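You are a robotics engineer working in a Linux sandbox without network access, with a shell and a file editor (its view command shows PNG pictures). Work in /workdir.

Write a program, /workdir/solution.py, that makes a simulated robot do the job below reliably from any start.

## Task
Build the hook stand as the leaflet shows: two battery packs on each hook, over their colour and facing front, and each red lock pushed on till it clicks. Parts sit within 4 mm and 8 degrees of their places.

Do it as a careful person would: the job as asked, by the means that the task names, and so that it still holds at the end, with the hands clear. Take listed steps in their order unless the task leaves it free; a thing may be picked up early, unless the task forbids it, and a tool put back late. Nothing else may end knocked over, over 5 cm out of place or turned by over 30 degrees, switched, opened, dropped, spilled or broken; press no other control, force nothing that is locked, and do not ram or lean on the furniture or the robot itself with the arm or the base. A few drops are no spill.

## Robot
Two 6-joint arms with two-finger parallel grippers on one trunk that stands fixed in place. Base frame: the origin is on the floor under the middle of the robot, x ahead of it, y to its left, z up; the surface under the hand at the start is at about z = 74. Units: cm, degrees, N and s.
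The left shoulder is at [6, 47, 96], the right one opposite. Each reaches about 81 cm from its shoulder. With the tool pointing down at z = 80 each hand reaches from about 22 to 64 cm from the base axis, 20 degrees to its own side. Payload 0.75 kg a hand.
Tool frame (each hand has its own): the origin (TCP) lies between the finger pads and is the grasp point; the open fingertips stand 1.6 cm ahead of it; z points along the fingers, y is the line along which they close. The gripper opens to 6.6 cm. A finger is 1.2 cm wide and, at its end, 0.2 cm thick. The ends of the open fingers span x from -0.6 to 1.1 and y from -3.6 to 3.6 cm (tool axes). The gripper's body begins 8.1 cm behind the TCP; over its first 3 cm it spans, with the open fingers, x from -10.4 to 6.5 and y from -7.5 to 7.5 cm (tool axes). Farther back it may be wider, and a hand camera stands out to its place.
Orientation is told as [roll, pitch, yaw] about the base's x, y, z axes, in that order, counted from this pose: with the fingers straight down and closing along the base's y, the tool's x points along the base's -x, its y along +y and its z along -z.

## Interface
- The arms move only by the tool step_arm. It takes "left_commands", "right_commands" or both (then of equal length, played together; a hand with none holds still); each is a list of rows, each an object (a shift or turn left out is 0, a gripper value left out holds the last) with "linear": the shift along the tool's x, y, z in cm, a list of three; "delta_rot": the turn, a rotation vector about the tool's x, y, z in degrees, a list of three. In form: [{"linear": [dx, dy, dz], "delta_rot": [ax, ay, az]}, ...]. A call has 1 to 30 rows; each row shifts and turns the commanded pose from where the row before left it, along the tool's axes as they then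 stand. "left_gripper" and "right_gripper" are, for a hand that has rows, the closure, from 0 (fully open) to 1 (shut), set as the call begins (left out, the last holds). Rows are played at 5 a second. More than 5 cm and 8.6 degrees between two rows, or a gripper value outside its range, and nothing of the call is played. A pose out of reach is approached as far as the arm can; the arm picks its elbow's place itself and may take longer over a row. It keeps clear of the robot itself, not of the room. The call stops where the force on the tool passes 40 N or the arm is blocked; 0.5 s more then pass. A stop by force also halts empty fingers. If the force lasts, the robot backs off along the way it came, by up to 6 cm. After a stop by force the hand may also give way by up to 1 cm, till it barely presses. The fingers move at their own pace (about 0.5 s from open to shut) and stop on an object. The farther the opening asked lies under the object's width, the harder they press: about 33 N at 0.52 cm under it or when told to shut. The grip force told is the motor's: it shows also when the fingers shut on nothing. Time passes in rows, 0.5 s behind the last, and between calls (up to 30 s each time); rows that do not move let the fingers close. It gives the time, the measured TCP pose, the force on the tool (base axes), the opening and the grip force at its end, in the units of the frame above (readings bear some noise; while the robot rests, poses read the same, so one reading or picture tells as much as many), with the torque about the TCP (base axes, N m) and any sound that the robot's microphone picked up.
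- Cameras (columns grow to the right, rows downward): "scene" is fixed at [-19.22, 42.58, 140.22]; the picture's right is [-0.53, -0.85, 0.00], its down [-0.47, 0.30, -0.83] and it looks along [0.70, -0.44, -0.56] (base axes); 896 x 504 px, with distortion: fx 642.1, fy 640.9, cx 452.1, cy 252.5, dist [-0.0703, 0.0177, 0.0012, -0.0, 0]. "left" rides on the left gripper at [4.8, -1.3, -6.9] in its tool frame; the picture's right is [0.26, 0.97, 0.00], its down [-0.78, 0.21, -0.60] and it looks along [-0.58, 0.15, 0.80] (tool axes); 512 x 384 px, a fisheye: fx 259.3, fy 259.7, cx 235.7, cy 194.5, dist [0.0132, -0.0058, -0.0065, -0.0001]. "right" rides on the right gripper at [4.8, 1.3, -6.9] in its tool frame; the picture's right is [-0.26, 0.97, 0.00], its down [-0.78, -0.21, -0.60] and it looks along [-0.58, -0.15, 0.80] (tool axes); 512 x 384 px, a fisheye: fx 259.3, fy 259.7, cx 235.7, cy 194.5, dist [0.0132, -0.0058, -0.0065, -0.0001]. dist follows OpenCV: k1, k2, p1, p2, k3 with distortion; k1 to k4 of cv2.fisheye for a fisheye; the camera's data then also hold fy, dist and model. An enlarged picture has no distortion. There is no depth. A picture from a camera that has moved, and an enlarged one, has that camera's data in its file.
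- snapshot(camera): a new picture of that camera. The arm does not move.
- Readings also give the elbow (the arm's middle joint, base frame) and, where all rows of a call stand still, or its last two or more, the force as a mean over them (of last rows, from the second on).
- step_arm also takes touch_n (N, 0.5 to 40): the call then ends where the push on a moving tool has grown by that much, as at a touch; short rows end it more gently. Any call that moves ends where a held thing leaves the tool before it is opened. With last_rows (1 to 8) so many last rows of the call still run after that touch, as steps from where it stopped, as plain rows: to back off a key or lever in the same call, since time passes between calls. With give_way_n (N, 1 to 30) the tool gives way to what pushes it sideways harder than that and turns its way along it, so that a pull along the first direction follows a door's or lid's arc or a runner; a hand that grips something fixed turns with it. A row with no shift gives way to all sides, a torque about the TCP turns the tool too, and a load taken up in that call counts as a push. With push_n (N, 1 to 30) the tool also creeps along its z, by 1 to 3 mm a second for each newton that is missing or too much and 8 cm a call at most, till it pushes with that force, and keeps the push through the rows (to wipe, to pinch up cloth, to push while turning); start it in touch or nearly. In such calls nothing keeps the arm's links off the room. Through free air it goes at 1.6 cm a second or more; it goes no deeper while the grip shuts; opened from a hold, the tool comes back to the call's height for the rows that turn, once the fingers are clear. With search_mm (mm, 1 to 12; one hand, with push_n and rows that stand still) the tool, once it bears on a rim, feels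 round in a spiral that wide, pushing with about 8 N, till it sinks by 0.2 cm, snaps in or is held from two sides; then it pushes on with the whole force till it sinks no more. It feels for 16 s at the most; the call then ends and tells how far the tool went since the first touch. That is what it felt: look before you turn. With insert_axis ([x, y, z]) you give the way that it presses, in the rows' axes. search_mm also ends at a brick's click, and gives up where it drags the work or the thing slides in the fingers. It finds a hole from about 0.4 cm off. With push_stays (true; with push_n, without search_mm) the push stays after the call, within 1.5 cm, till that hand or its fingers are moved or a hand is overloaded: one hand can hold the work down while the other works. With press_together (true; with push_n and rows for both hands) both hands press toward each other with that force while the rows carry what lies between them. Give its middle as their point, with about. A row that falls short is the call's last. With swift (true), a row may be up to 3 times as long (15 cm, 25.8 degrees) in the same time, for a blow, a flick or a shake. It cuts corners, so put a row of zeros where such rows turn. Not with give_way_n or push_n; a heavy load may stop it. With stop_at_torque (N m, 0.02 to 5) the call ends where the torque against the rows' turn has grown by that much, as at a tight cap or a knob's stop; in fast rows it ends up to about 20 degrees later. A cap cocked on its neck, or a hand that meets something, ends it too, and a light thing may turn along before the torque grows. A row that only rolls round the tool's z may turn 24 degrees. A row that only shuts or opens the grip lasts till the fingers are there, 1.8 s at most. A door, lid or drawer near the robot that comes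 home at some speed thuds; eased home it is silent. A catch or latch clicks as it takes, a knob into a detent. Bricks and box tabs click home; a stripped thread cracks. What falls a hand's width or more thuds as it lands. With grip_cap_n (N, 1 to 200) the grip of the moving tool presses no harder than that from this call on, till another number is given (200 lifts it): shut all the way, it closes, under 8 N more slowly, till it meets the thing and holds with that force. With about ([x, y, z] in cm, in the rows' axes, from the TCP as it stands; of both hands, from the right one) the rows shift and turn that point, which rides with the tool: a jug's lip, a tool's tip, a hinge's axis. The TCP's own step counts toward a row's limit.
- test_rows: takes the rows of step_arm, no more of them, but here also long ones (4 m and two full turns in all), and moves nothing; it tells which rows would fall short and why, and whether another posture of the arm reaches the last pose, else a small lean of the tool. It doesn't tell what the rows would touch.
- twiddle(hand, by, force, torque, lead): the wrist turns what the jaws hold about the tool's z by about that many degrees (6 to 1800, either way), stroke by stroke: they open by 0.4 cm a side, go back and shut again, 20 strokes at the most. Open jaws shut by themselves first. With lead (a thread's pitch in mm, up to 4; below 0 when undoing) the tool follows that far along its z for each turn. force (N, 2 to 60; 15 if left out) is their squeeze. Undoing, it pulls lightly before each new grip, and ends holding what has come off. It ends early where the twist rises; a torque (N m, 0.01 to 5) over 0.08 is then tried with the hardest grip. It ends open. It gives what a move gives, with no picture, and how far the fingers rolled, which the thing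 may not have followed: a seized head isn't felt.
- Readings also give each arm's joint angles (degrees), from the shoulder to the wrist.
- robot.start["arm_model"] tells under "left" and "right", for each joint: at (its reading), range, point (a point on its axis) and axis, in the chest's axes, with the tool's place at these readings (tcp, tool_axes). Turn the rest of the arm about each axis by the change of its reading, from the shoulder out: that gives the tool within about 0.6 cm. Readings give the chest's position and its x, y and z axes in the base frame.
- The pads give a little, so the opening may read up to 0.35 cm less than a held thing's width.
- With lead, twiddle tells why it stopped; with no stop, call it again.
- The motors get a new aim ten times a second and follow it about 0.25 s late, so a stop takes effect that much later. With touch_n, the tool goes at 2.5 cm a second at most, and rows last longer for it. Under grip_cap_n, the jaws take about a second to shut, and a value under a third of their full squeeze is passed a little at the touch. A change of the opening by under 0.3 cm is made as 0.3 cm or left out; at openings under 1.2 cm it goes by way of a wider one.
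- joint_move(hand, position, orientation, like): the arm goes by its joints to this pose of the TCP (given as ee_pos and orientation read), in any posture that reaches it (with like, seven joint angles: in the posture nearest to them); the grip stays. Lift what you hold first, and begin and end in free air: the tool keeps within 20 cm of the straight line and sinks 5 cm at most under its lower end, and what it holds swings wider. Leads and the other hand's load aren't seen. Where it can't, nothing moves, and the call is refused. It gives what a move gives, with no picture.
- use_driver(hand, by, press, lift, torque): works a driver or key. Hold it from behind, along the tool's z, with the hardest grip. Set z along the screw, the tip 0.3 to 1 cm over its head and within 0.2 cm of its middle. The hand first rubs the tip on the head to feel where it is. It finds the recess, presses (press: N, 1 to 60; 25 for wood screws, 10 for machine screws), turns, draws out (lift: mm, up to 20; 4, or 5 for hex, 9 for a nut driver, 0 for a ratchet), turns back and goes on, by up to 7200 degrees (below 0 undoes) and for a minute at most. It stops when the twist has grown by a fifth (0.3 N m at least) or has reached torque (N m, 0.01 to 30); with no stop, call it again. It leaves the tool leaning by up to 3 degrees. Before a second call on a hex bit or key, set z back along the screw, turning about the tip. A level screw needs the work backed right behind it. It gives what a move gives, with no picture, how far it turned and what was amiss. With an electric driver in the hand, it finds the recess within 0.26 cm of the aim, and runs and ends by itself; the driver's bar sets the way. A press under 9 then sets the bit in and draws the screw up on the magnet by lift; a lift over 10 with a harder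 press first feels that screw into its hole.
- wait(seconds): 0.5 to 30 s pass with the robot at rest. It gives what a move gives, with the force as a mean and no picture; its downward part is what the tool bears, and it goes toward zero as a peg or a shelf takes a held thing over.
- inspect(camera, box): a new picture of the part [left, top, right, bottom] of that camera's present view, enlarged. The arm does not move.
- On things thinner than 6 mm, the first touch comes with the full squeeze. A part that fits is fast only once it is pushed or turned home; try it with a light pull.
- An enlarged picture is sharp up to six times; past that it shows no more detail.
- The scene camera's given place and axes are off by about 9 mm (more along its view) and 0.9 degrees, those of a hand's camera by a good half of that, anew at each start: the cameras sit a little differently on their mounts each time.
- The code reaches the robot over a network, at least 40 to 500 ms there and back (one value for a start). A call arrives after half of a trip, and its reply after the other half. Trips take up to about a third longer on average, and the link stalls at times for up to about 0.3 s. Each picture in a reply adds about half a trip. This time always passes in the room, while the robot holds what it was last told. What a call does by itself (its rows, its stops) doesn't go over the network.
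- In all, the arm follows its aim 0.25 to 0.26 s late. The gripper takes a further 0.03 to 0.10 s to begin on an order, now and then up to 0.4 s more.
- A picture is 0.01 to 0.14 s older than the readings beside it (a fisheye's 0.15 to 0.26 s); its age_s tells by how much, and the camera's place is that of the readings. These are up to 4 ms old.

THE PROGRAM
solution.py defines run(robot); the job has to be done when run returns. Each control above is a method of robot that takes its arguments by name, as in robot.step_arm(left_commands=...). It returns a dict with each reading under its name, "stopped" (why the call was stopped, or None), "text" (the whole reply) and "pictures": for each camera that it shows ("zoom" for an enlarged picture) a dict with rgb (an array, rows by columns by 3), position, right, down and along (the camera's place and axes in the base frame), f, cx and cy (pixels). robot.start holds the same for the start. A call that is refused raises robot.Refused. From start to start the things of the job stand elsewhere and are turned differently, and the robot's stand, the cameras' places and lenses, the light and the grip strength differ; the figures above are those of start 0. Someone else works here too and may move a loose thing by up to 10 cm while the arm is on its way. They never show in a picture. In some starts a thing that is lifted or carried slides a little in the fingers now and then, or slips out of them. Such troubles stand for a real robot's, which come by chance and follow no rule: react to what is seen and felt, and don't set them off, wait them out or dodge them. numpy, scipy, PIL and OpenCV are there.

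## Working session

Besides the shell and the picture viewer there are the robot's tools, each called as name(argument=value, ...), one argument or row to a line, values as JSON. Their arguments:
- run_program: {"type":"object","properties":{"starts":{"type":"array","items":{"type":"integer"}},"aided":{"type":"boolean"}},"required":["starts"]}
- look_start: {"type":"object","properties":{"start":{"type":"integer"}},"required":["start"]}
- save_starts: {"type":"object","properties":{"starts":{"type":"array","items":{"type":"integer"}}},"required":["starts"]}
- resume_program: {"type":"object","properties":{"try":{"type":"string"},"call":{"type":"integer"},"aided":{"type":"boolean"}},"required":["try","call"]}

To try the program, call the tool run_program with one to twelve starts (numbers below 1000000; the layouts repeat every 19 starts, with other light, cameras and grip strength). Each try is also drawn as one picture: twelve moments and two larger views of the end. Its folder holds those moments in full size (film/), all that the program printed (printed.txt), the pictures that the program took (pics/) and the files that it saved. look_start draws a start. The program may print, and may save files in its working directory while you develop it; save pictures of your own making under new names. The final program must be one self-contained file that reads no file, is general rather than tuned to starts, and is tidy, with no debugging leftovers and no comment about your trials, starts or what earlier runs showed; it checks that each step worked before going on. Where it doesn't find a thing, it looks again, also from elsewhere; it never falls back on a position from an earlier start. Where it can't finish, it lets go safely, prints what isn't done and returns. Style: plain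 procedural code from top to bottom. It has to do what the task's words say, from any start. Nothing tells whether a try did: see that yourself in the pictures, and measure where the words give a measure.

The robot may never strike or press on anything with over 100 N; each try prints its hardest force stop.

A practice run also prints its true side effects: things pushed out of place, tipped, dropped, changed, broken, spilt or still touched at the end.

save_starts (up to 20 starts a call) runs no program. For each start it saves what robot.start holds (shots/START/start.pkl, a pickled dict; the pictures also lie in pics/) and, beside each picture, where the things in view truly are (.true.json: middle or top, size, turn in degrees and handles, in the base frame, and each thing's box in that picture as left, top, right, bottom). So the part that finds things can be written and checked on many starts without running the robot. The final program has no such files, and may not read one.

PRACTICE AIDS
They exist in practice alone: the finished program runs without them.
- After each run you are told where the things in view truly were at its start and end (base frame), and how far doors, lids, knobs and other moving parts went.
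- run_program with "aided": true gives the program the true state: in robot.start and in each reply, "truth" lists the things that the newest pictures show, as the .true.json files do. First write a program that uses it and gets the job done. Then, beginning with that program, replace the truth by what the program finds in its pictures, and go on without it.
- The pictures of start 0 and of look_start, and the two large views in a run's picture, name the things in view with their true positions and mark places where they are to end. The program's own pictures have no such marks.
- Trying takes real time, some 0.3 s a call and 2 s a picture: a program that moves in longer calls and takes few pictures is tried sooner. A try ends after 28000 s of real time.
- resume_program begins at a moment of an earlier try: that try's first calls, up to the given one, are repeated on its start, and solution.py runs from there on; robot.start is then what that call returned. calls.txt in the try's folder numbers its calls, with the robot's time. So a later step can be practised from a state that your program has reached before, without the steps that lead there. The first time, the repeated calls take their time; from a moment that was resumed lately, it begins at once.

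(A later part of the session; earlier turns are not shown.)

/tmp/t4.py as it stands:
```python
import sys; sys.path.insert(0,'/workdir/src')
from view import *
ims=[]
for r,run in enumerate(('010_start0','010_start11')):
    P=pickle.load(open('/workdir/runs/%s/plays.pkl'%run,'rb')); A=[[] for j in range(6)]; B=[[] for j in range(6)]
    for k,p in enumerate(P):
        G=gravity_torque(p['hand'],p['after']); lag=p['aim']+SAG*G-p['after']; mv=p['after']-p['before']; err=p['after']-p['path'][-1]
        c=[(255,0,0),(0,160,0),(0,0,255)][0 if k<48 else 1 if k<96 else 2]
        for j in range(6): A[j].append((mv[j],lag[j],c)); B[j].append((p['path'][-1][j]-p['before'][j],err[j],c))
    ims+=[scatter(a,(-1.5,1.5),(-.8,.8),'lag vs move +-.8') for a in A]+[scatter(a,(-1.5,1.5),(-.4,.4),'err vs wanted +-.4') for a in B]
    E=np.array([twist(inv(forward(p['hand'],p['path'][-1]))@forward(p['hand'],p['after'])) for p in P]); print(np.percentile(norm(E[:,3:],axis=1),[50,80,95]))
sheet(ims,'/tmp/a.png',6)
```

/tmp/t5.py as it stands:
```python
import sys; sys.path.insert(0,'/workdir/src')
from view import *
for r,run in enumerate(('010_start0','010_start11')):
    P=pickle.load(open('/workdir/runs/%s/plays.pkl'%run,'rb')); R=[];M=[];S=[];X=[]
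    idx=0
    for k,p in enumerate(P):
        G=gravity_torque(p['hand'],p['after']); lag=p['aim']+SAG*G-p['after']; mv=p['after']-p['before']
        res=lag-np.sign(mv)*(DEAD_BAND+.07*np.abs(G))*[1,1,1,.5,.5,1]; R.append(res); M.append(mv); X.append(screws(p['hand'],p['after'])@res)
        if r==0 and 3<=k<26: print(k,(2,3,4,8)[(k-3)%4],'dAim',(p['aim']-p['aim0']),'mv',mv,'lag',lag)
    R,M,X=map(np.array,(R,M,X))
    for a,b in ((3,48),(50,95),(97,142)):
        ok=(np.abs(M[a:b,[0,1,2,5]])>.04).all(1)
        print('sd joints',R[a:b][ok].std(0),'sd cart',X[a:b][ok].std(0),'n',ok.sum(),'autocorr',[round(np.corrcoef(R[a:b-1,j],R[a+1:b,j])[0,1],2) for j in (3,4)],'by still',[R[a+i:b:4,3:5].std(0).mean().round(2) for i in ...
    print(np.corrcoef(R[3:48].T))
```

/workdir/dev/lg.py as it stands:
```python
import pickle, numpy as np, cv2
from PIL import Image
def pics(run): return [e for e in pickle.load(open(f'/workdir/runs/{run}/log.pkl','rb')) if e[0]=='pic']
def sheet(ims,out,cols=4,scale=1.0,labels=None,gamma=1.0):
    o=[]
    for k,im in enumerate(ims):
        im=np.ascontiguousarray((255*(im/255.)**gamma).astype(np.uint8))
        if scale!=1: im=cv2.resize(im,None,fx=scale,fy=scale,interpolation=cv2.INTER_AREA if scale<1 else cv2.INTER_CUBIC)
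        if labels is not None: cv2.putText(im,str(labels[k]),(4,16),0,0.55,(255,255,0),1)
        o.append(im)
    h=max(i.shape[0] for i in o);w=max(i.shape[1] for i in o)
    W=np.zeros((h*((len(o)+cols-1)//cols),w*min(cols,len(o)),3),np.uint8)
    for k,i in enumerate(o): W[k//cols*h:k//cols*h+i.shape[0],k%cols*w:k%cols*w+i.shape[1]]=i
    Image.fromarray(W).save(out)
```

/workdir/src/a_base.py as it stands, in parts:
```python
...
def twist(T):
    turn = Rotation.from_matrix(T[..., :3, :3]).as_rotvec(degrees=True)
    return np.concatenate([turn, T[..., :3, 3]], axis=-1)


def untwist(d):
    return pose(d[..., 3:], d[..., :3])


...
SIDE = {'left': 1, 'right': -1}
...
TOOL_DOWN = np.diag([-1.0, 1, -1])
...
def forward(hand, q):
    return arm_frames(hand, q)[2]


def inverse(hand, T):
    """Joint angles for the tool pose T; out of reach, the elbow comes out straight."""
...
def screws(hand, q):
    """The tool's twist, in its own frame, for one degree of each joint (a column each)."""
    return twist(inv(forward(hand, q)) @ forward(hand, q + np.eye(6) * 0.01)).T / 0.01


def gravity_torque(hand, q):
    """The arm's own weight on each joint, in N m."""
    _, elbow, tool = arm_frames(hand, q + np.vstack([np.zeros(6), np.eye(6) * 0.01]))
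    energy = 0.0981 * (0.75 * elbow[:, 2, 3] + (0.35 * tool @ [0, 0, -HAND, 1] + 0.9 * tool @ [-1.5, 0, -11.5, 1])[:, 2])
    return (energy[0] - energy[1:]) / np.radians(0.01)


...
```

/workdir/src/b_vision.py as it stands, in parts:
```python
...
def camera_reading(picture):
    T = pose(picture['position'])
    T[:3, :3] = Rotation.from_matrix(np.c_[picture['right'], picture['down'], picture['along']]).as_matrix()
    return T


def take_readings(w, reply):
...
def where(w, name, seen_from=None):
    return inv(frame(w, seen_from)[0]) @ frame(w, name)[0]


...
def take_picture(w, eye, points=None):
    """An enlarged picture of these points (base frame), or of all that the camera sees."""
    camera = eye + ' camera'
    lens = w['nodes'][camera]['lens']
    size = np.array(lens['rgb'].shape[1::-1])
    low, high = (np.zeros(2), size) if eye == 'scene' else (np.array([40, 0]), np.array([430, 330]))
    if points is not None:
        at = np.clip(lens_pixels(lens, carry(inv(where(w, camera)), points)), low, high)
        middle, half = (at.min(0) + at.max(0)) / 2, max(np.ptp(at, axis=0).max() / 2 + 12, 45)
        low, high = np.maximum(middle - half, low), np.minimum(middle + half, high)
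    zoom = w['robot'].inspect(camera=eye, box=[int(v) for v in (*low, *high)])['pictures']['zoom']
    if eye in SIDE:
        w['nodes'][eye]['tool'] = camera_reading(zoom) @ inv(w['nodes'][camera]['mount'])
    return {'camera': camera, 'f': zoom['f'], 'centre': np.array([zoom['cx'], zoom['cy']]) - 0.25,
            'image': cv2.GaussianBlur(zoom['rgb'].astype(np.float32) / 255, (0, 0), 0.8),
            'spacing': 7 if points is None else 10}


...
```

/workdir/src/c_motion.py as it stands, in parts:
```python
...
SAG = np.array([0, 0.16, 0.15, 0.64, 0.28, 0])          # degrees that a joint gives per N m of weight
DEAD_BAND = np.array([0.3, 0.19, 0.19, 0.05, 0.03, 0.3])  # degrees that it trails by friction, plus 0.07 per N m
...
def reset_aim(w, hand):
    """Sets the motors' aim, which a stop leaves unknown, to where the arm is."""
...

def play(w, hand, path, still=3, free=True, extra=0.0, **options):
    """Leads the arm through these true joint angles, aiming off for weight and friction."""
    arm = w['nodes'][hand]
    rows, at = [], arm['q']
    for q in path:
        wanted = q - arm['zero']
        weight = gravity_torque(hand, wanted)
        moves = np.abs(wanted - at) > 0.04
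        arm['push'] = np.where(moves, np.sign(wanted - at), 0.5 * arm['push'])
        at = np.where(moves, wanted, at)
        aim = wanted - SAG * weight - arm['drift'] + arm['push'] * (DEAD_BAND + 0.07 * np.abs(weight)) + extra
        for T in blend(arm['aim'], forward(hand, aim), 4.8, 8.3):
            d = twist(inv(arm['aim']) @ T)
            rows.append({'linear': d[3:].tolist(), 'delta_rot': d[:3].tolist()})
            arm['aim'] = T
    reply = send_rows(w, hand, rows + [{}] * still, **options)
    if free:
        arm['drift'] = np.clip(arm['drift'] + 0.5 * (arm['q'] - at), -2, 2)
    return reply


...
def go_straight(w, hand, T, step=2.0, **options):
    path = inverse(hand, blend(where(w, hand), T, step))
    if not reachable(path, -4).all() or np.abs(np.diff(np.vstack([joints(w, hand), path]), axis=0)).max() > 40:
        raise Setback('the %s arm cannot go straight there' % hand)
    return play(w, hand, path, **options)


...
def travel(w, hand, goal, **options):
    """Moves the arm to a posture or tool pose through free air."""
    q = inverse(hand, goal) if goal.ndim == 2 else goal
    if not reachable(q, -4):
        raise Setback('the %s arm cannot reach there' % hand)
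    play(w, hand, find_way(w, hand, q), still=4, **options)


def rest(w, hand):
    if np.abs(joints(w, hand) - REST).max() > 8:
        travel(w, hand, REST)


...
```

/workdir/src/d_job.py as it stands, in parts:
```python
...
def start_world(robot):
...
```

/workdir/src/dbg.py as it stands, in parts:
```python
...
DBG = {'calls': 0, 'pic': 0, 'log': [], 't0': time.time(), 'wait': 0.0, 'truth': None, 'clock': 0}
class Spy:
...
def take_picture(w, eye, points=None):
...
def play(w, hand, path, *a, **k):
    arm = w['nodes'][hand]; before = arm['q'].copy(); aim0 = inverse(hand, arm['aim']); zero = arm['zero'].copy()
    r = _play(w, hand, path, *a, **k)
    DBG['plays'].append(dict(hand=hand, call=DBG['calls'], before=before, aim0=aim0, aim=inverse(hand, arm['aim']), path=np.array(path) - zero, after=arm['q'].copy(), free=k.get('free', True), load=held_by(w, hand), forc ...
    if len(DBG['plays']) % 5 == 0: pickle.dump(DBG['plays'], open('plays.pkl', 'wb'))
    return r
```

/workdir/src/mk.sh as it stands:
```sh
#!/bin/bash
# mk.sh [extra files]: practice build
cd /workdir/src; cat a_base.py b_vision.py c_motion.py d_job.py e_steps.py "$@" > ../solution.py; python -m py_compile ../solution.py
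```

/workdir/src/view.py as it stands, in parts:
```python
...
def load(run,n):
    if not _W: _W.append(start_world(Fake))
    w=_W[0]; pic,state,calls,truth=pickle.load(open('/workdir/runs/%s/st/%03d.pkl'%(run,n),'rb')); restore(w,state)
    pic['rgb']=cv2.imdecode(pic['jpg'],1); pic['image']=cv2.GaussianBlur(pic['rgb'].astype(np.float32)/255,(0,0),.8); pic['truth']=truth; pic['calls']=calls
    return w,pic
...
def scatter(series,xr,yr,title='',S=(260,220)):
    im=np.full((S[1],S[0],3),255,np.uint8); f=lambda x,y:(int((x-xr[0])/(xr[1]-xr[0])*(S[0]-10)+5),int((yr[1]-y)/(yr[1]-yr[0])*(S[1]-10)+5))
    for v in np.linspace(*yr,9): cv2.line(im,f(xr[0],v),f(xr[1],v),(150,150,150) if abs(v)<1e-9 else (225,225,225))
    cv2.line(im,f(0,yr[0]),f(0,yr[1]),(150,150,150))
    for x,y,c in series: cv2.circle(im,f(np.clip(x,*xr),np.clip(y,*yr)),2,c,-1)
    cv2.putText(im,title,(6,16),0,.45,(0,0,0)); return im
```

run_program(
  starts=[0],
)

```text
start 0: the program ran to its end; ended at 200 s after 132 calls; force stops 0; side effects: none; picture: runs/011_start0/film.png
truly, at the start (base frame, cm): notched crossbar middle [35.8, -5.0, 76.3], turned -90.0 degrees; display hook middle [55.3, -27.2, 79.5], turned -90.0 degrees; battery pack middle [59.3, 34.5, 79.5], turned -90.0 degrees; battery pack middle [48.3, 17.3, 79.5], turned -90.0 degrees; display hook middle [55.3, -33.0, 79.5], turned -90.0 degrees; battery pack middle [59.3, 25.9, 79.5], turned -90.0 degrees; battery pack middle [37.3, 34.5, 79.5], turned -90.0 degrees; display hook middle [55.3, -38.8, 79.5], turned -90.0 degrees; battery pack middle [48.3, 25.9, 79.5], turned -90.0 degrees; battery pack middle [37.3, 17.3, 79.5], turned -90.0 degrees; display hook middle [55.3, -44.6, 79.5],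 turned -90.0 degrees; battery pack middle [59.3, 17.3, 79.5], turned -90.0 degrees; battery pack middle [48.3, 34.5, 79.5], turned -90.0 degrees; stop lock middle [42.3, -27.2, 75.7], turned -90.0 degrees; stop lock middle [42.3, -33.0, 75.7], turned -90.0 degrees; stop lock middle [42.3, -38.8, 75.7], turned -90.0 degrees
truly, at the end (base frame, cm): notched crossbar middle [35.8, -5.0, 76.3], turned -90.0 degrees; display hook middle [55.3, -27.2, 79.5], turned -90.0 degrees; battery pack middle [59.3, 34.5, 79.5], turned -90.0 degrees; battery pack middle [48.3, 17.3, 79.5], turned -90.0 degrees; display hook middle [55.3, -33.0, 79.5], turned -90.0 degrees; battery pack middle [59.3, 25.9, 79.5], turned -90.0 degrees; battery pack middle [37.3, 34.5, 79.5], turned -90.0 degrees; display hook middle [55.3, -38.8, 79.5], turned -90.0 degrees; battery pack middle [48.3, 25.9, 79.5], turned -90.0 degrees; battery pack middle [37.3, 17.3, 79.5], turned -90.0 degrees; display hook middle [55.3, -44.6, 79.5], turned -90.0 degrees; battery pack middle [59.3, 17.3, 79.5], turned -90.0 degrees; battery pack middle [48.3, 34.5, 79.5], turned -90.0 degrees; stop lock middle [42.3, -27.2, 75.7], turned -90.0 degrees; stop lock middle [42.3, -33.0, 75.7], turned -90.0 degrees; stop lock middle [42.3, -38.8, 75.7], turned -90.0 degrees
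still sd even [0.02 0.06 0.1  0.01 0.04 0.03] odd [0.02 0.06 0.09 0.01 0.04 0.02] clock 18.5
[[20.04  5.17 99.57 -0.13 60.26  0.1 ]
 [20.04  5.13 99.62 -0.13 60.25  0.1 ]
 [20.04  5.12 99.64 -0.13 60.24  0.1 ]
 [20.03  5.09 99.67 -0.12 60.24  0.09]
 [20.    5.04 99.8  -0.12 60.16  0.06]]
wait sd even [0.   0.   0.01 0.   0.01 0.  ] odd [0.   0.01 0.01 0.   0.01 0.01] clock 25.2
z0.01 sd even [0.03 0.06 0.07 0.01 0.02 0.04] odd [0.04 0.06 0.08 0.02 0.02 0.08] clock 45.1
z0.3 sd even [0.01 0.05 0.05 0.   0.08 0.01] odd [0.01 0.03 0.03 0.   0.1  0.02] clock 65.1
z1.5 sd even [0.01 0.07 0.11 0.05 0.19 0.05] odd [0.02 0.13 0.12 0.02 0.12 0.07] clock 85.0
no still sd even [0.02 0.11 0.11 0.04 0.11 0.01] odd [0.03 0.08 0.12 0.02 0.09 0.07] clock 96.6
fine sd even [0.01 0.09 0.07 0.02 0.08 0.05] odd [0.02 0.08 0.05 0.01 0.12 0.03] clock 141.7
touch sd even [0.03 0.08 0.13 0.07 0.19 0.06] odd [0.02 0.09 0.11 0.01 0.13 0.02] clock 167.3
give sd even [0.01 0.03 0.04 0.   0.03 0.01] odd [0.02 0.05 0.04 0.01 0.04 0.02] clock 187.2
joint sd even [0.02 0.02 0.08 0.01 0.07 0.02] odd [0.02 0.03 0.03 0.   0.04 0.02] clock 199.4
```

```bash
cd /workdir/src; cat > x_c.py <<'E'


def run(robot):
    w = start_world(Spy(robot)); r = w['robot']; hand = 'left'
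    q0 = np.array((40, 15, 85, 20, 60, 0), float)
    reset_aim(w, hand); travel(w, hand, q0); arm = w['nodes'][hand]
    def rows_to(T, fractions):
        out = []; A = arm['aim']; D = twist(inv(A) @ T)
        for f in fractions:
            B = A @ untwist(D * f); d = twist(inv(arm['aim']) @ B); out.append({'linear': d[3:].tolist(), 'delta_rot': d[:3].tolist()}); arm['aim'] = B
        return out
    def jm(T):
        arm['aim'] = T
        return r.joint_move(hand=hand, position=T[:3, 3].tolist(), orientation=Rotation.from_matrix(T[:3, :3] @ TOOL_DOWN).as_euler('xyz', degrees=True).tolist())
    modes = {
        'big': lambda T: r.step_arm(left_commands=rows_to(T, [1]) + [{}] * 3),
        'tiny tail': lambda T: r.step_arm(left_commands=rows_to(T, [.97, .98, .99, 1])),
        'pieces': lambda T: r.step_arm(left_commands=rows_to(T, np.arange(1, 11) / 10) + [{}] * 3),
        'geometric': lambda T: r.step_arm(left_commands=rows_to(T, [.5, .75, .88, .94, .97, .99, 1]) + [{}] * 2),
        'give': lambda T: r.step_arm(left_commands=rows_to(T, [1]) + [{}] * 3, give_way_n=30),
        'joint': jm}
    step = np.array([1.5, 2.5, -3, 2, 2, 2])
    for tag, f in modes.items():
        reset_aim(w, hand); L = []
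        for k in range(21):
            q = q0 + step * (k % 2); take_readings(w, f(forward(hand, q))); L.append(q - arm['q'])
        L = np.array(L[1:]); E = np.vstack([L[0::2] - L[0::2].mean(0), L[1::2] - L[1::2].mean(0)])
        print(tag, 'lag', L[0::2].mean(0), L[1::2].mean(0), 'sd', E.std(0), 'cart', (E @ screws(hand, q0).T).std(0), DBG['clock'])
E
./mk.sh dbg.py x_c.py
```

```text
(no output)
```

run_program(
  starts=[0],
)

```text
start 0: the program ran to its end; ended at 236 s after 134 calls; force stops 0; side effects: none; picture: runs/012_start0/film.png
truly, at the start (base frame, cm): notched crossbar middle [35.8, -5.0, 76.3], turned -90.0 degrees; display hook middle [55.3, -27.2, 79.5], turned -90.0 degrees; battery pack middle [59.3, 34.5, 79.5], turned -90.0 degrees; battery pack middle [48.3, 17.3, 79.5], turned -90.0 degrees; display hook middle [55.3, -33.0, 79.5], turned -90.0 degrees; battery pack middle [59.3, 25.9, 79.5], turned -90.0 degrees; battery pack middle [37.3, 34.5, 79.5], turned -90.0 degrees; display hook middle [55.3, -38.8, 79.5], turned -90.0 degrees; battery pack middle [48.3, 25.9, 79.5], turned -90.0 degrees; battery pack middle [37.3, 17.3, 79.5], turned -90.0 degrees; display hook middle [55.3, -44.6, 79.5], turned -90.0 degrees; battery pack middle [59.3, 17.3, 79.5], turned -90.0 degrees; battery pack middle [48.3, 34.5, 79.5], turned -90.0 degrees; stop lock middle [42.3, -27.2, 75.7], turned -90.0 degrees; stop lock middle [42.3, -33.0, 75.7], turned -90.0 degrees; stop lock middle [42.3, -38.8, 75.7], turned -90.0 degrees
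truly, at the end (base frame, cm): notched crossbar middle [35.8, -5.0, 76.3], turned -90.0 degrees; display hook middle [55.3, -27.2, 79.5], turned -90.0 degrees; battery pack middle [59.3, 34.5, 79.5], turned -90.0 degrees; battery pack middle [48.3, 17.3, 79.5], turned -90.0 degrees; display hook middle [55.3, -33.0, 79.5], turned -90.0 degrees; battery pack middle [59.3, 25.9, 79.5], turned -90.0 degrees; battery pack middle [37.3, 34.5, 79.5], turned -90.0 degrees; display hook middle [55.3, -38.8, 79.5], turned -90.0 degrees; battery pack middle [48.3, 25.9, 79.5], turned -90.0 degrees; battery pack middle [37.3, 17.3, 79.5], turned -90.0 degrees; display hook middle [55.3, -44.6, 79.5], turned -90.0 degrees; battery pack middle [59.3, 17.3, 79.5], turned -90.0 degrees; battery pack middle [48.3, 34.5, 79.5], turned -90.0 degrees; stop lock middle [42.3, -27.2, 75.7], turned -90.0 degrees; stop lock middle [42.3, -33.0, 75.7], turned -90.0 degrees; stop lock middle [42.3, -38.8, 75.7], turned -90.0 degrees
big lag [ 0.22 -0.29 -1.03  0.34 -0.14  0.27] [-0.08 -1.65 -0.21 -0.03 -0.3  -0.15] sd [0.19 0.2  0.34 0.18 0.29 0.25] cart [0.13 0.1  0.12 0.1  0.13 0.1 ] 35.1
tiny tail lag [ 0.19 -0.43 -1.    0.32  0.04  0.2 ] [-0.19 -1.78 -0.19 -0.05 -0.23 -0.12] sd [0.11 0.16 0.22 0.14 0.13 0.19] cart [0.12 0.09 0.12 0.07 0.09 0.05] 65.9
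pieces lag [ 0.36 -0.35 -1.17  0.37  0.18  0.16] [-0.19 -1.81 -0.16  0.01 -0.24 -0.19] sd [0.1  0.14 0.24 0.13 0.23 0.17] cart [0.09 0.14 0.13 0.05 0.06 0.05] 134.4
geometric lag [ 0.26 -0.4  -1.    0.44  0.    0.18] [-0.23 -1.73 -0.25 -0.04 -0.19 -0.08] sd [0.07 0.11 0.19 0.17 0.19 0.15] cart [0.14 0.13 0.11 0.05 0.08 0.07] 186.2
give lag [ 0.21 -0.4  -1.06  0.32  0.02  0.26] [-0.17 -1.77 -0.1   0.05 -0.23 -0.19] sd [0.06 0.1  0.17 0.13 0.18 0.15] cart [0.1  0.12 0.16 0.04 0.04 0.03] 216.9
joint lag [ 0.21 -0.27 -1.23  0.42  0.15  0.29] [-0.21 -1.8  -0.07 -0.09 -0.25 -0.22] sd [0.06 0.08 0.15 0.12 0.16 0.16] cart [0.08 0.09 0.11 0.03 0.03 0.03] 236.2
```

```bash
cd /workdir/src; cat > x_c.py <<'E'


def run(robot):
    w = start_world(Spy(robot))
    for h in SIDE: reset_aim(w, h)
    for h in SIDE: rest(w, h)
    rnd = np.random.default_rng(0); log = []
    for hand, q in (('left', (50, 25, 70, -20, 50, 150)), ('right', (40, 15, 85, 20, 70, 20)), ('left', (20, 5, 100, 0, 60, 0))):
        travel(w, hand, np.array(q, float)); T0 = where(w, hand)
        for k in range(45):
            size = (0.15, 0.15, 0.4, 0.08, 1.5)[k % 5]
            T = T0 if k % 15 == 0 else where(w, hand) @ untwist(rnd.normal(size=6) * size * np.repeat([1.5, .6], 3))
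            r = go_straight(w, hand, T, still=(2, 3, 4, 8)[k % 4], give_way_n=30)
            tool = w['nodes'][hand]['tool'].copy(); cam = None
            if k < 12: take_picture(w, hand); cam = w['nodes'][hand]['tool'].copy()
            log.append((hand, np.delete(r[hand + '_joint angles'], 2), tool, cam))
            if k == 3: print(r['text'])
        rest(w, hand)
    pickle.dump(DBG['plays'], open('plays.pkl', 'wb')); pickle.dump(log, open('log.pkl', 'wb'))
E
./mk.sh dbg.py x_c.py
```

```text
(no output)
```

run_program(
  starts=[0],
)

```text
start 0: the program ran to its end; ended at 266 s after 181 calls; force stops 0; side effects: none; picture: runs/013_start0/film.png
truly, at the start (base frame, cm): notched crossbar middle [35.8, -5.0, 76.3], turned -90.0 degrees; display hook middle [55.3, -27.2, 79.5], turned -90.0 degrees; battery pack middle [59.3, 34.5, 79.5], turned -90.0 degrees; battery pack middle [48.3, 17.3, 79.5], turned -90.0 degrees; display hook middle [55.3, -33.0, 79.5], turned -90.0 degrees; battery pack middle [59.3, 25.9, 79.5], turned -90.0 degrees; battery pack middle [37.3, 34.5, 79.5], turned -90.0 degrees; display hook middle [55.3, -38.8, 79.5], turned -90.0 degrees; battery pack middle [48.3, 25.9, 79.5], turned -90.0 degrees; battery pack middle [37.3, 17.3, 79.5], turned -90.0 degrees; display hook middle [55.3, -44.6, 79.5], turned -90.0 degrees; battery pack middle [59.3, 17.3, 79.5], turned -90.0 degrees; battery pack middle [48.3, 34.5, 79.5], turned -90.0 degrees; stop lock middle [42.3, -27.2, 75.7], turned -90.0 degrees; stop lock middle [42.3, -33.0, 75.7], turned -90.0 degrees; stop lock middle [42.3, -38.8, 75.7], turned -90.0 degrees
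truly, at the end (base frame, cm): notched crossbar middle [35.8, -5.0, 76.3], turned -90.0 degrees; display hook middle [55.3, -27.2, 79.5], turned -90.0 degrees; battery pack middle [59.3, 34.5, 79.5], turned -90.0 degrees; battery pack middle [48.3, 17.3, 79.5], turned -90.0 degrees; display hook middle [55.3, -33.0, 79.5], turned -90.0 degrees; battery pack middle [59.3, 25.9, 79.5], turned -90.0 degrees; battery pack middle [37.3, 34.5, 79.5], turned -90.0 degrees; display hook middle [55.3, -38.8, 79.5], turned -90.0 degrees; battery pack middle [48.3, 25.9, 79.5], turned -90.0 degrees; battery pack middle [37.3, 17.3, 79.5], turned -90.0 degrees; display hook middle [55.3, -44.6, 79.5], turned -90.0 degrees; battery pack middle [59.3, 17.3, 79.5], turned -90.0 degrees; battery pack middle [48.3, 34.5, 79.5], turned -90.0 degrees; stop lock middle [42.3, -27.2, 75.7], turned -90.0 degrees; stop lock middle [42.3, -33.0, 75.7], turned -90.0 degrees; stop lock middle [42.3, -38.8, 75.7], turned -90.0 degrees
1.1
left_ee_pos: [48.99, 5.57, 102.4]
left_orientation: [-36.5, 17.6, 86.2]
left_contact_force: [2.0, -2.4, -0.4]
left_mean force: [1.97, -2.64, -0.36]
left_moment: [-0.04, -0.03, -0.01]
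left_gripper_width: 6.6
left_gripper_force: 0.1
left_joint angles: [48.7, 24.4, 0.0, 71.7, -19.6, 47.9, 149.2]
left_elbow: [17.8, 33.6, 120.89]
right_ee_pos: [33.66, -44.62, 103.59]
right_orientation: [0.0, -14.8, 4.8]
right_contact_force: [0.8, -0.1, 0.3]
right_mean force: [1.14, 0.59, 0.46]
right_moment: [0.04, 0.01, -0.02]
right_gripper_width: 6.6
right_gripper_force: 0.1
right_joint angles: [5.0, -24.8, 0.0, 120.2, -0.1, 69.9, 0.1]
right_elbow: [-1.19, -47.58, 125.68]
left joints allow a turn about the tool's z of: [320.0, -20.0]
chest position: [-0.01, -0.01, 95.98]
chest axes: [[1.0, 0.0, 0.0], [0.0, 1.0, 0.0], [0.0, 0.0, 1.0]]
clock: 107.9
left_ee_pos: [33.66, 44.47, 103.65]
left_orientation: [0.1, -15.2, -4.9]
left_contact_force: [0.4, -0.5, 0.8]
left_mean force: [1.66, -0.46, 0.15]
left_moment: [0.05, 0.0, 0.0]
left_gripper_width: 6.6
left_gripper_force: 0.0
left_joint angles: [5.4, -25.1, 0.0, 120.4, -0.2, 69.6, 0.6]
left_elbow: [-1.31, 47.72, 125.71]
right_ee_pos: [37.47, -12.46, 99.62]
right_orientation: [21.6, -0.9, 15.3]
right_contact_force: [-1.7, -0.9, 0.5]
right_mean force: [-1.59, -0.76, -0.11]
right_moment: [-0.06, 0.02, -0.03]
right_gripper_width: 6.6
right_gripper_force: 0.0
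right_joint angles: [39.6, 14.8, 0.0, 85.3, 20.5, 71.0, 18.8]
right_elbow: [16.42, -38.4, 123.5]
right joints allow a turn about the tool's z of: [150.0, -190.0]
chest position: [-0.01, -0.01, 95.98]
chest axes: [[1.0, 0.0, 0.0], [0.0, 1.0, 0.0], [0.0, 0.0, 1.0]]
clock: 192.8
left_ee_pos: [46.21, 33.01, 98.53]
left_orientation: [-0.7, -15.2, -19.4]
left_contact_force: [-1.6, -0.5, -1.6]
left_mean force: [-1.0, -0.15, -1.6]
left_moment: [0.0, -0.04, 0.0]
left_gripper_width: 6.6
left_gripper_force: 0.0
left_joint angles: [18.8, 4.6, 0.0, 100.1, 0.9, 60.2, -1.1]
left_elbow: [13.91, 44.3, 125.39]
right_ee_pos: [33.49, -44.76, 103.98]
right_orientation: [0.1, -15.0, 5.0]
right_contact_force: [1.2, 0.3, 0.4]
right_mean force: [1.39, 0.49, 0.32]
right_moment: [0.02, -0.01, -0.06]
right_gripper_width: 6.6
right_gripper_force: 0.1
right_joint angles: [4.5, -25.4, 0.0, 119.9, 0.3, 70.5, -0.7]
right_elbow: [-1.51, -47.6, 125.71]
left joints allow a turn about the tool's z of: [170.0, -170.0]
chest position: [-0.01, -0.01, 95.98]
chest axes: [[1.0, 0.0, 0.0], [0.0, 1.0, 0.0], [0.0, 0.0, 1.0]]
```

```bash
cd /workdir; sed -i "s/('010_start0','010_start11')/sys.argv[1:]/" /tmp/t4.py /tmp/t5.py; python /tmp/t4.py 013_start0; python /tmp/t5.py 013_start0 | tail -9;  cat > /tmp/t6.py <<'E'
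import sys; sys.path.insert(0,'/workdir/src')
from view import *
L=pickle.load(open('/workdir/runs/013_start0/log.pkl','rb'))
for a in (0,45,90):
    D=np.array([twist(inv(forward(h,q))@t) for h,q,t,c in L[a:a+45]]); print('joints vs pose',D.mean(0),D.std(0), np.array([inverse(h,t)-q for h,q,t,c in L[a:a+45]]).std(0))
    D=np.array([twist(inv(c)@t) for h,q,t,c in L[a:a+12]]); print('cam vs pose',D.mean(0),D.std(0))
    D=np.array([twist(inv(c)@forward(h,q)) for h,q,t,c in L[a:a+12]]); print('cam vs joints',D.mean(0),D.std(0))
E
python /tmp/t6.py
```

```text
[0.08 0.14 0.22]
sd joints [0.15 0.11 0.2  0.25 0.2  0.24] sd cart [0.15 0.17 0.22 0.12 0.11 0.1 ] n 30 autocorr [np.float64(0.04), np.float64(0.16)] by still [np.float64(0.22), np.float64(0.22), np.float64(0.21), np.float64(0.17)]
sd joints [0.09 0.12 0.2  0.13 0.23 0.17] sd cart [0.14 0.16 0.14 0.05 0.08 0.03] n 28 autocorr [np.float64(-0.08), np.float64(-0.08)] by still [np.float64(0.17), np.float64(0.18), np.float64(0.2), np.float64(0.15)]
sd joints [0.1  0.11 0.1  0.18 0.13 0.3 ] sd cart [0.13 0.17 0.21 0.05 0.04 0.07] n 29 autocorr [np.float64(0.34), np.float64(0.12)] by still [np.float64(0.16), np.float64(0.17), np.float64(0.13), np.float64(0.16)]
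[[ 1.   -0.23 -0.1  -0.26  0.08  0.22]
 [-0.23  1.   -0.37 -0.12  0.07  0.26]
 [-0.1  -0.37  1.    0.05 -0.7  -0.12]
 [-0.26 -0.12  0.05  1.   -0.1  -0.69]
 [ 0.08  0.07 -0.7  -0.1   1.   -0.01]
 [ 0.22  0.26 -0.12 -0.69 -0.01  1.  ]]
joints vs pose [-0.01 -0.05 -0.05 -0.02 -0.   -0.01] [0.05 0.05 0.04 0.03 0.03 0.03] [0.03 0.04 0.05 0.08 0.05 0.08]
cam vs pose [-0.01 -0.15  0.01  0.01 -0.06  0.01] [0.03 0.04 0.02 0.02 0.02 0.02]
cam vs joints [-0.01 -0.1   0.06  0.02 -0.05  0.03] [0.02 0.05 0.04 0.03 0.03 0.03]
joints vs pose [ 0.01 -0.04  0.05 -0.   -0.   -0.02] [0.05 0.06 0.05 0.02 0.03 0.03] [0.03 0.05 0.06 0.05 0.06 0.04]
cam vs pose [-0.05 -0.05  0.05 -0.01  0.01 -0.04] [0.03 0.03 0.03 0.02 0.02 0.02]
cam vs joints [-0.07  0.    0.01 -0.01  0.01 -0.02] [0.04 0.05 0.04 0.03 0.03 0.03]
joints vs pose [-0.01 -0.03 -0.06  0.    0.01 -0.02] [0.04 0.05 0.04 0.02 0.02 0.03] [0.03 0.04 0.05 0.06 0.05 0.05]
cam vs pose [ 0.    0.04 -0.   -0.03 -0.02  0.01] [0.03 0.03 0.03 0.01 0.01 0.02]
cam vs joints [ 0.    0.05  0.06 -0.04 -0.02  0.02] [0.04 0.04 0.04 0.02 0.04 0.02]
```

```bash
cd /workdir; cat > /tmp/t7.py <<'E'
import sys; sys.path.insert(0,'/workdir/src')
from view import *
P=pickle.load(open('/workdir/runs/013_start0/plays.pkl','rb'))
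for k,p in enumerate(P):
    G=gravity_torque(p['hand'],p['after']); lag=p['aim']+SAG*G-p['after']; mv=p['after']-p['before']
    res=lag-np.sign(mv)*(DEAD_BAND+.07*np.abs(G))*[1,1,1,.5,.5,1]
    if 3<=k<24 or 50<=k<66: print(k,len(p['path']),'mv',mv,'res',res,'cart',(screws(p['hand'],p['after'])@res), 'stuck' if (np.abs(mv[:3])<.06).any() else '')
E
python /tmp/t7.py
```

```text
3 1 mv [ 0.02  0.01 -0.   -0.03 -0.04  0.17] res [-0.25 -0.54  0.62 -0.22 -0.18 -0.04] cart [ 0.26 -0.13  0.   -0.31 -0.21 -0.18] stuck
4 1 mv [-0.04  0.03  0.25  0.15 -0.38 -0.64] res [ 0.3  -0.75  0.27 -0.27 -0.09  0.65] cart [ 0.46  0.47 -0.37  0.27 -0.13 -0.62] stuck
5 1 mv [-0.67 -0.95  2.08 -0.72 -2.16  1.02] res [ 0.29 -0.2   0.34 -0.13 -0.21  0.28] cart [ 0.    0.2   0.07  0.17  0.22 -0.11] 
6 1 mv [-0.29 -0.11  0.21  0.41 -0.09 -0.47] res [ 0.29 -0.22  0.3  -0.12 -0.21  0.63] cart [ 0.04  0.24 -0.31  0.19  0.18 -0.14] 
7 1 mv [ 0.05  1.   -1.64  0.59 -2.   -0.23] res [-0.27 -0.11  0.28  0.04 -0.23  0.39] cart [ 0.07 -0.06 -0.58 -0.23 -0.13  0.06] stuck
8 1 mv [-0.28 -0.26  0.63  0.26 -0.67  0.02] res [ 0.37 -0.19  0.29 -0.58 -0.11  0.74] cart [ 0.22  0.03 -0.03  0.17  0.17 -0.13] 
9 1 mv [ 0.06  0.01 -0.03 -0.09  0.16  0.25] res [ 0.26 -1.24  1.04  0.12 -0.33 -0.33] cart [ 0.14  0.61  0.39  0.19  0.04 -0.74] stuck
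10 1 mv [-0.23  1.26 -2.21  1.13  0.78 -1.54] res [ 0.32 -0.18  0.37 -0.26 -0.06  0.47] cart [-0.05 -0.   -0.01  0.11  0.26 -0.08] 
11 1 mv [-0.06 -0.13  0.6  -0.2  -0.65  0.53] res [ 0.51 -0.25  0.39 -0.15 -0.24  0.09] cart [-0.06  0.34  0.42  0.35  0.36 -0.17] stuck
12 2 mv [ -0.8   -2.77   8.44  -3.98 -10.26   2.87] res [ 0.38 -0.2   0.39 -0.9  -0.33  0.94] cart [ 0.33  0.15  0.1   0.2   0.16 -0.11] 
13 1 mv [ 0.04 -0.03 -0.48  0.85  0.42 -1.18] res [-0.37  0.16  0.6  -0.45 -0.43  0.84] cart [ 0.04 -0.49 -0.58 -0.56  0.06  0.36] stuck
14 1 mv [-0.04 -0.03  0.21 -0.46  0.11 -0.09] res [ 0.48 -0.25  0.45  0.15 -0.42  0.38] cart [-0.18  0.59 -0.13  0.41  0.39 -0.16] stuck
15 1 mv [-0.56 -0.86  2.65 -0.49 -3.18  0.53] res [ 0.4  -0.22  0.45 -0.88 -0.3   0.61] cart [ 0.24  0.13  0.45  0.2   0.21 -0.12] 
16 1 mv [-0.04 -0.04  0.11 -0.21 -0.13 -0.11] res [ 0.51  0.2   0.4  -0.63 -0.33  1.14] cart [-0.18  0.05 -0.15  0.19  0.56  0.18] stuck
17 1 mv [-2.08 -3.26  5.07  6.38 -6.14 -7.34] res [ 0.42 -0.22  0.47 -0.21 -0.41  0.67] cart [-0.05  0.39 -0.18  0.3   0.32 -0.1 ] 
18 3 mv [  5.12   5.95 -15.56  -3.69  23.83   6.48] res [ 0.2  -0.02  0.14 -0.35  0.09  0.4 ] cart [ 0.04 -0.19  0.02  0.02  0.15 -0.  ] 
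19 1 mv [-0.09  0.47 -0.62  0.34  0.06 -0.34] res [ 0.26 -0.12  0.18 -0.08  0.06  0.19] cart [-0.1   0.01  0.07  0.11  0.21 -0.09] 
20 1 mv [-0.39 -0.23  1.13  0.78 -1.43 -0.69] res [ 0.19 -0.26  0.38 -0.05 -0.37  0.54] cart [ 0.08  0.32 -0.33  0.15  0.12 -0.12] 
21 1 mv [ 0.   -0.04  0.2  -0.31 -0.14  0.4 ] res [-0.24  0.2   0.27  0.02 -0.17  0.29] cart [-0.16 -0.3  -0.38 -0.29  0.06  0.32] stuck
22 1 mv [-1.08  1.15 -1.84 -0.61  2.5  -2.29] res [ 0.28 -0.25  0.62  0.07 -0.33  0.07] cart [-0.2   0.21  0.2   0.13  0.35 -0.04] 
23 1 mv [-0.09  0.34 -0.73  0.9   0.74 -0.73] res [ 0.17 -0.37  0.74 -0.06 -0.57  0.39] cart [ 0.05  0.28 -0.13  0.07  0.21 -0.07] 
50 1 mv [ 0.01  0.   -0.02 -0.02 -0.02  0.12] res [-0.37 -0.08 -0.22  0.17  0.3  -0.32] cart [-0.17 -0.05 -0.02 -0.13 -0.11 -0.25] stuck
51 1 mv [ 0.13 -0.2   0.2  -0.22  0.02  0.2 ] res [-0.21  0.23 -0.32 -0.09 -0.02  0.07] cart [ 0.04 -0.19  0.21 -0.24 -0.1  -0.02] 
52 1 mv [-0.87  0.63 -0.7   0.8   1.52 -1.08] res [-0.18  0.38 -0.62  0.33  0.34 -0.48] cart [-0.28  0.16 -0.29 -0.19  0.08 -0.05] 
53 1 mv [-0.1   0.09 -0.13 -0.01  0.02 -0.2 ] res [-0.2   0.31 -0.5   0.22  0.42 -0.3 ] cart [-0.13  0.23 -0.1  -0.13 -0.01 -0.04] 
54 2 mv [ 0.56  4.12 -6.78 -5.32  6.39  0.97] res [-0.32  0.64 -1.07 -0.1   0.87 -0.31] cart [ 0.22  0.32 -0.13 -0.28 -0.17 -0.08] 
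55 1 mv [ 0.04 -0.32  0.43 -0.08 -0.02 -0.58] res [-0.17  0.49 -0.78 -0.04  0.36  0.05] cart [ 0.04  0.02  0.13 -0.27 -0.03 -0.03] stuck
56 1 mv [-0.22  0.03  0.01  0.13  0.03 -0.76] res [-0.13 -1.01 -0.59 -0.04  0.32 -0.21] cart [-0.44 -1.18 -0.51 -0.11  0.24 -1.12] stuck
57 1 mv [-0.12  0.84 -0.95  0.31  0.43 -1.09] res [-0.18  0.54 -0.85  0.14  0.51 -0.05] cart [-0.09  0.2   0.08 -0.23 -0.01 -0.03] 
58 1 mv [-0.08  0.12  0.05  0.14 -0.08 -0.12] res [-0.17  0.41 -0.68  0.04  0.45 -0.23] cart [ 0.    0.15 -0.13 -0.19 -0.05 -0.05] stuck
59 2 mv [ -0.26   8.84 -14.4   -2.47   7.81   2.39] res [-0.16  0.43 -0.78  0.07  0.5   0.11] cart [-0.02  0.13  0.2  -0.17 -0.05 -0.07] 
60 1 mv [-0.   -0.23  0.44 -0.   -0.23  0.05] res [ 0.    0.5  -0.94  0.03  0.52 -0.25] cart [-0.    0.1  -0.35 -0.17  0.09 -0.05] stuck
61 1 mv [ 0.07 -0.23  0.41 -0.35 -0.29  0.11] res [-0.17  0.53 -0.99  0.02  0.57  0.13] cart [ 0.01  0.09  0.2  -0.23 -0.04 -0.08] 
62 1 mv [-0.56  0.2   0.03  0.37  0.26 -0.42] res [-0.18  0.48 -0.9   0.35  0.43 -0.01] cart [-0.34  0.09  0.1  -0.21  0.06 -0.09] stuck
63 1 mv [ 0.01  0.02 -0.02 -0.04 -0.14  0.18] res [-0.6   0.52 -1.03  0.08  0.78 -0.05] cart [-0.02  0.17  0.42 -0.33 -0.36 -0.19] stuck
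64 1 mv [ 1.04 -1.72  1.9  -1.6  -3.13  2.61] res [-0.29  0.51 -0.9  -0.17  0.31 -0.11] cart [ 0.12 -0.18  0.08 -0.37 -0.17 -0.06] 
65 3 mv [  0.43 -11.99  19.16   8.09 -12.17  -2.07] res [-0.32  0.31 -0.56  0.31  0.03 -0.36] cart [-0.36 -0.19 -0.04 -0.33  0.01 -0.09] 
```

```bash
cd /workdir/src; python - <<'E'
s=open('b_vision.py').read()
s=s.replace("""    if eye in SIDE:
        w['nodes'][eye]['tool'] = camera_reading(zoom) @ inv(w['nodes'][camera]['mount'])
""","")
open('b_vision.py','w').write(s)
s=open('c_motion.py').read()
s=s.replace("def play(w, hand, path, still=3, free=True, extra=0.0, **options):","def play(w, hand, path, still=3, free=True, extra=0.0, pace=4.8, **options):")
s=s.replace("forward(hand, aim), 4.8, 8.3):","forward(hand, aim), pace, 1.73 * pace):")
open('c_motion.py','w').write(s)
E
cat > x_c.py <<'E'


def run(robot):
    global send_rows
    w = start_world(Spy(robot)); plain = send_rows
    for h in SIDE: reset_aim(w, h)
    for h in SIDE: rest(w, h)
    def by_joints(w, hand, rows, **k):
        T = w['nodes'][hand]['aim']
        r = w['robot'].joint_move(hand=hand, position=T[:3, 3].tolist(), orientation=Rotation.from_matrix(T[:3, :3] @ TOOL_DOWN).as_euler('xyz', degrees=True).tolist())
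        take_readings(w, r); return r
    hand = 'left'
    travel(w, hand, np.array((50, 25, 70, -20, 50, 150), float)); T0 = where(w, hand)
    for mode in ('fine', 'joint', 'finegive', 'fine.4'):
        rnd = np.random.default_rng(0); reset_aim(w, hand); n0 = len(DBG['plays']); t0 = time.time()
        send_rows = by_joints if mode == 'joint' else plain
        for k in range(36):
            size = (0.15, 0.15, 0.4, 0.08, 0.6)[k % 5]
            T = T0 if k % 12 == 0 else where(w, hand) @ untwist(rnd.normal(size=6) * size * np.repeat([1.5, .6], 3))
            go_straight(w, hand, T, still=2, pace=.4 if mode == 'fine.4' else .15, **({'give_way_n': 30} if mode == 'finegive' else {}))
        E = np.array([twist(inv(forward(hand, p['path'][-1])) @ forward(hand, p['after'])) for p in DBG['plays'][n0 + 2:]])
        print(mode, np.percentile(norm(E[:, 3:], axis=1), [50, 80, 95]), E.std(0), time.time() - t0)
    pickle.dump(DBG['plays'], open('plays.pkl', 'wb'))
E
./mk.sh dbg.py x_c.py
```

```text
(no output)
```

run_program(
  starts=[0],
)

```text
start 0: the program ran to its end; ended at 279 s after 153 calls; force stops 0; side effects: none; picture: runs/014_start0/film.png
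truly, at the start (base frame, cm): notched crossbar middle [35.8, -5.0, 76.3], turned -90.0 degrees; display hook middle [55.3, -27.2, 79.5], turned -90.0 degrees; battery pack middle [59.3, 34.5, 79.5], turned -90.0 degrees; battery pack middle [48.3, 17.3, 79.5], turned -90.0 degrees; display hook middle [55.3, -33.0, 79.5], turned -90.0 degrees; battery pack middle [59.3, 25.9, 79.5], turned -90.0 degrees; battery pack middle [37.3, 34.5, 79.5], turned -90.0 degrees; display hook middle [55.3, -38.8, 79.5], turned -90.0 degrees; battery pack middle [48.3, 25.9, 79.5], turned -90.0 degrees; battery pack middle [37.3, 17.3, 79.5], turned -90.0 degrees; display hook middle [55.3, -44.6, 79.5], turned -90.0 degrees; battery pack middle [59.3, 17.3, 79.5], turned -90.0 degrees; battery pack middle [48.3, 34.5, 79.5], turned -90.0 degrees; stop lock middle [42.3, -27.2, 75.7], turned -90.0 degrees; stop lock middle [42.3, -33.0, 75.7], turned -90.0 degrees; stop lock middle [42.3, -38.8, 75.7], turned -90.0 degrees
truly, at the end (base frame, cm): notched crossbar middle [35.8, -5.0, 76.3], turned -90.0 degrees; display hook middle [55.3, -27.2, 79.5], turned -90.0 degrees; battery pack middle [59.3, 34.5, 79.5], turned -90.0 degrees; battery pack middle [48.3, 17.3, 79.5], turned -90.0 degrees; display hook middle [55.3, -33.0, 79.5], turned -90.0 degrees; battery pack middle [59.3, 25.9, 79.5], turned -90.0 degrees; battery pack middle [37.3, 34.5, 79.5], turned -90.0 degrees; display hook middle [55.3, -38.8, 79.5], turned -90.0 degrees; battery pack middle [48.3, 25.9, 79.5], turned -90.0 degrees; battery pack middle [37.3, 17.3, 79.5], turned -90.0 degrees; display hook middle [55.3, -44.6, 79.5], turned -90.0 degrees; battery pack middle [59.3, 17.3, 79.5], turned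 -90.0 degrees; battery pack middle [48.3, 34.5, 79.5], turned -90.0 degrees; stop lock middle [42.3, -27.2, 75.7], turned -90.0 degrees; stop lock middle [42.3, -33.0, 75.7], turned -90.0 degrees; stop lock middle [42.3, -38.8, 75.7], turned -90.0 degrees
fine [0.11 0.17 0.24] [0.17 0.17 0.23 0.08 0.09 0.08] 26.873764753341675
joint [0.1  0.15 0.19] [0.16 0.17 0.2  0.06 0.07 0.07] 10.140275955200195
finegive [0.11 0.17 0.23] [0.19 0.17 0.21 0.08 0.09 0.08] 30.212838172912598
fine.4 [0.14 0.2  0.25] [0.15 0.18 0.2  0.09 0.09 0.1 ] 19.139633655548096
```

```bash
cd /workdir; cat > /tmp/t7.py <<'E'
import sys; sys.path.insert(0,'/workdir/src')
from view import *
P=pickle.load(open('/workdir/runs/014_start0/plays.pkl','rb')); ims=[]
for m,mode in enumerate(('fine','joint','finegive')):
    Q=P[4+36*m:3+36*(m+1)]; A=[[] for j in range(6)]
    for p in Q:
        G=gravity_torque(p['hand'],p['after']); lag=p['aim']+SAG*G-p['after']; mv=p['after']-p['before']
        for j in range(6): A[j].append((mv[j],lag[j],(255,0,0)))
    ims+=[scatter(a,(-1.5,1.5),(-1.2,1.2),mode+' lag vs move +-1.2') for a in A]
print(G,DEAD_BAND+.07*abs(G))
sheet(ims,'/tmp/a.png',6)
E
python /tmp/t7.py
```

```text
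[0.   7.53 4.03 0.25 0.34 0.07] [0.3  0.72 0.47 0.07 0.05 0.31]
```

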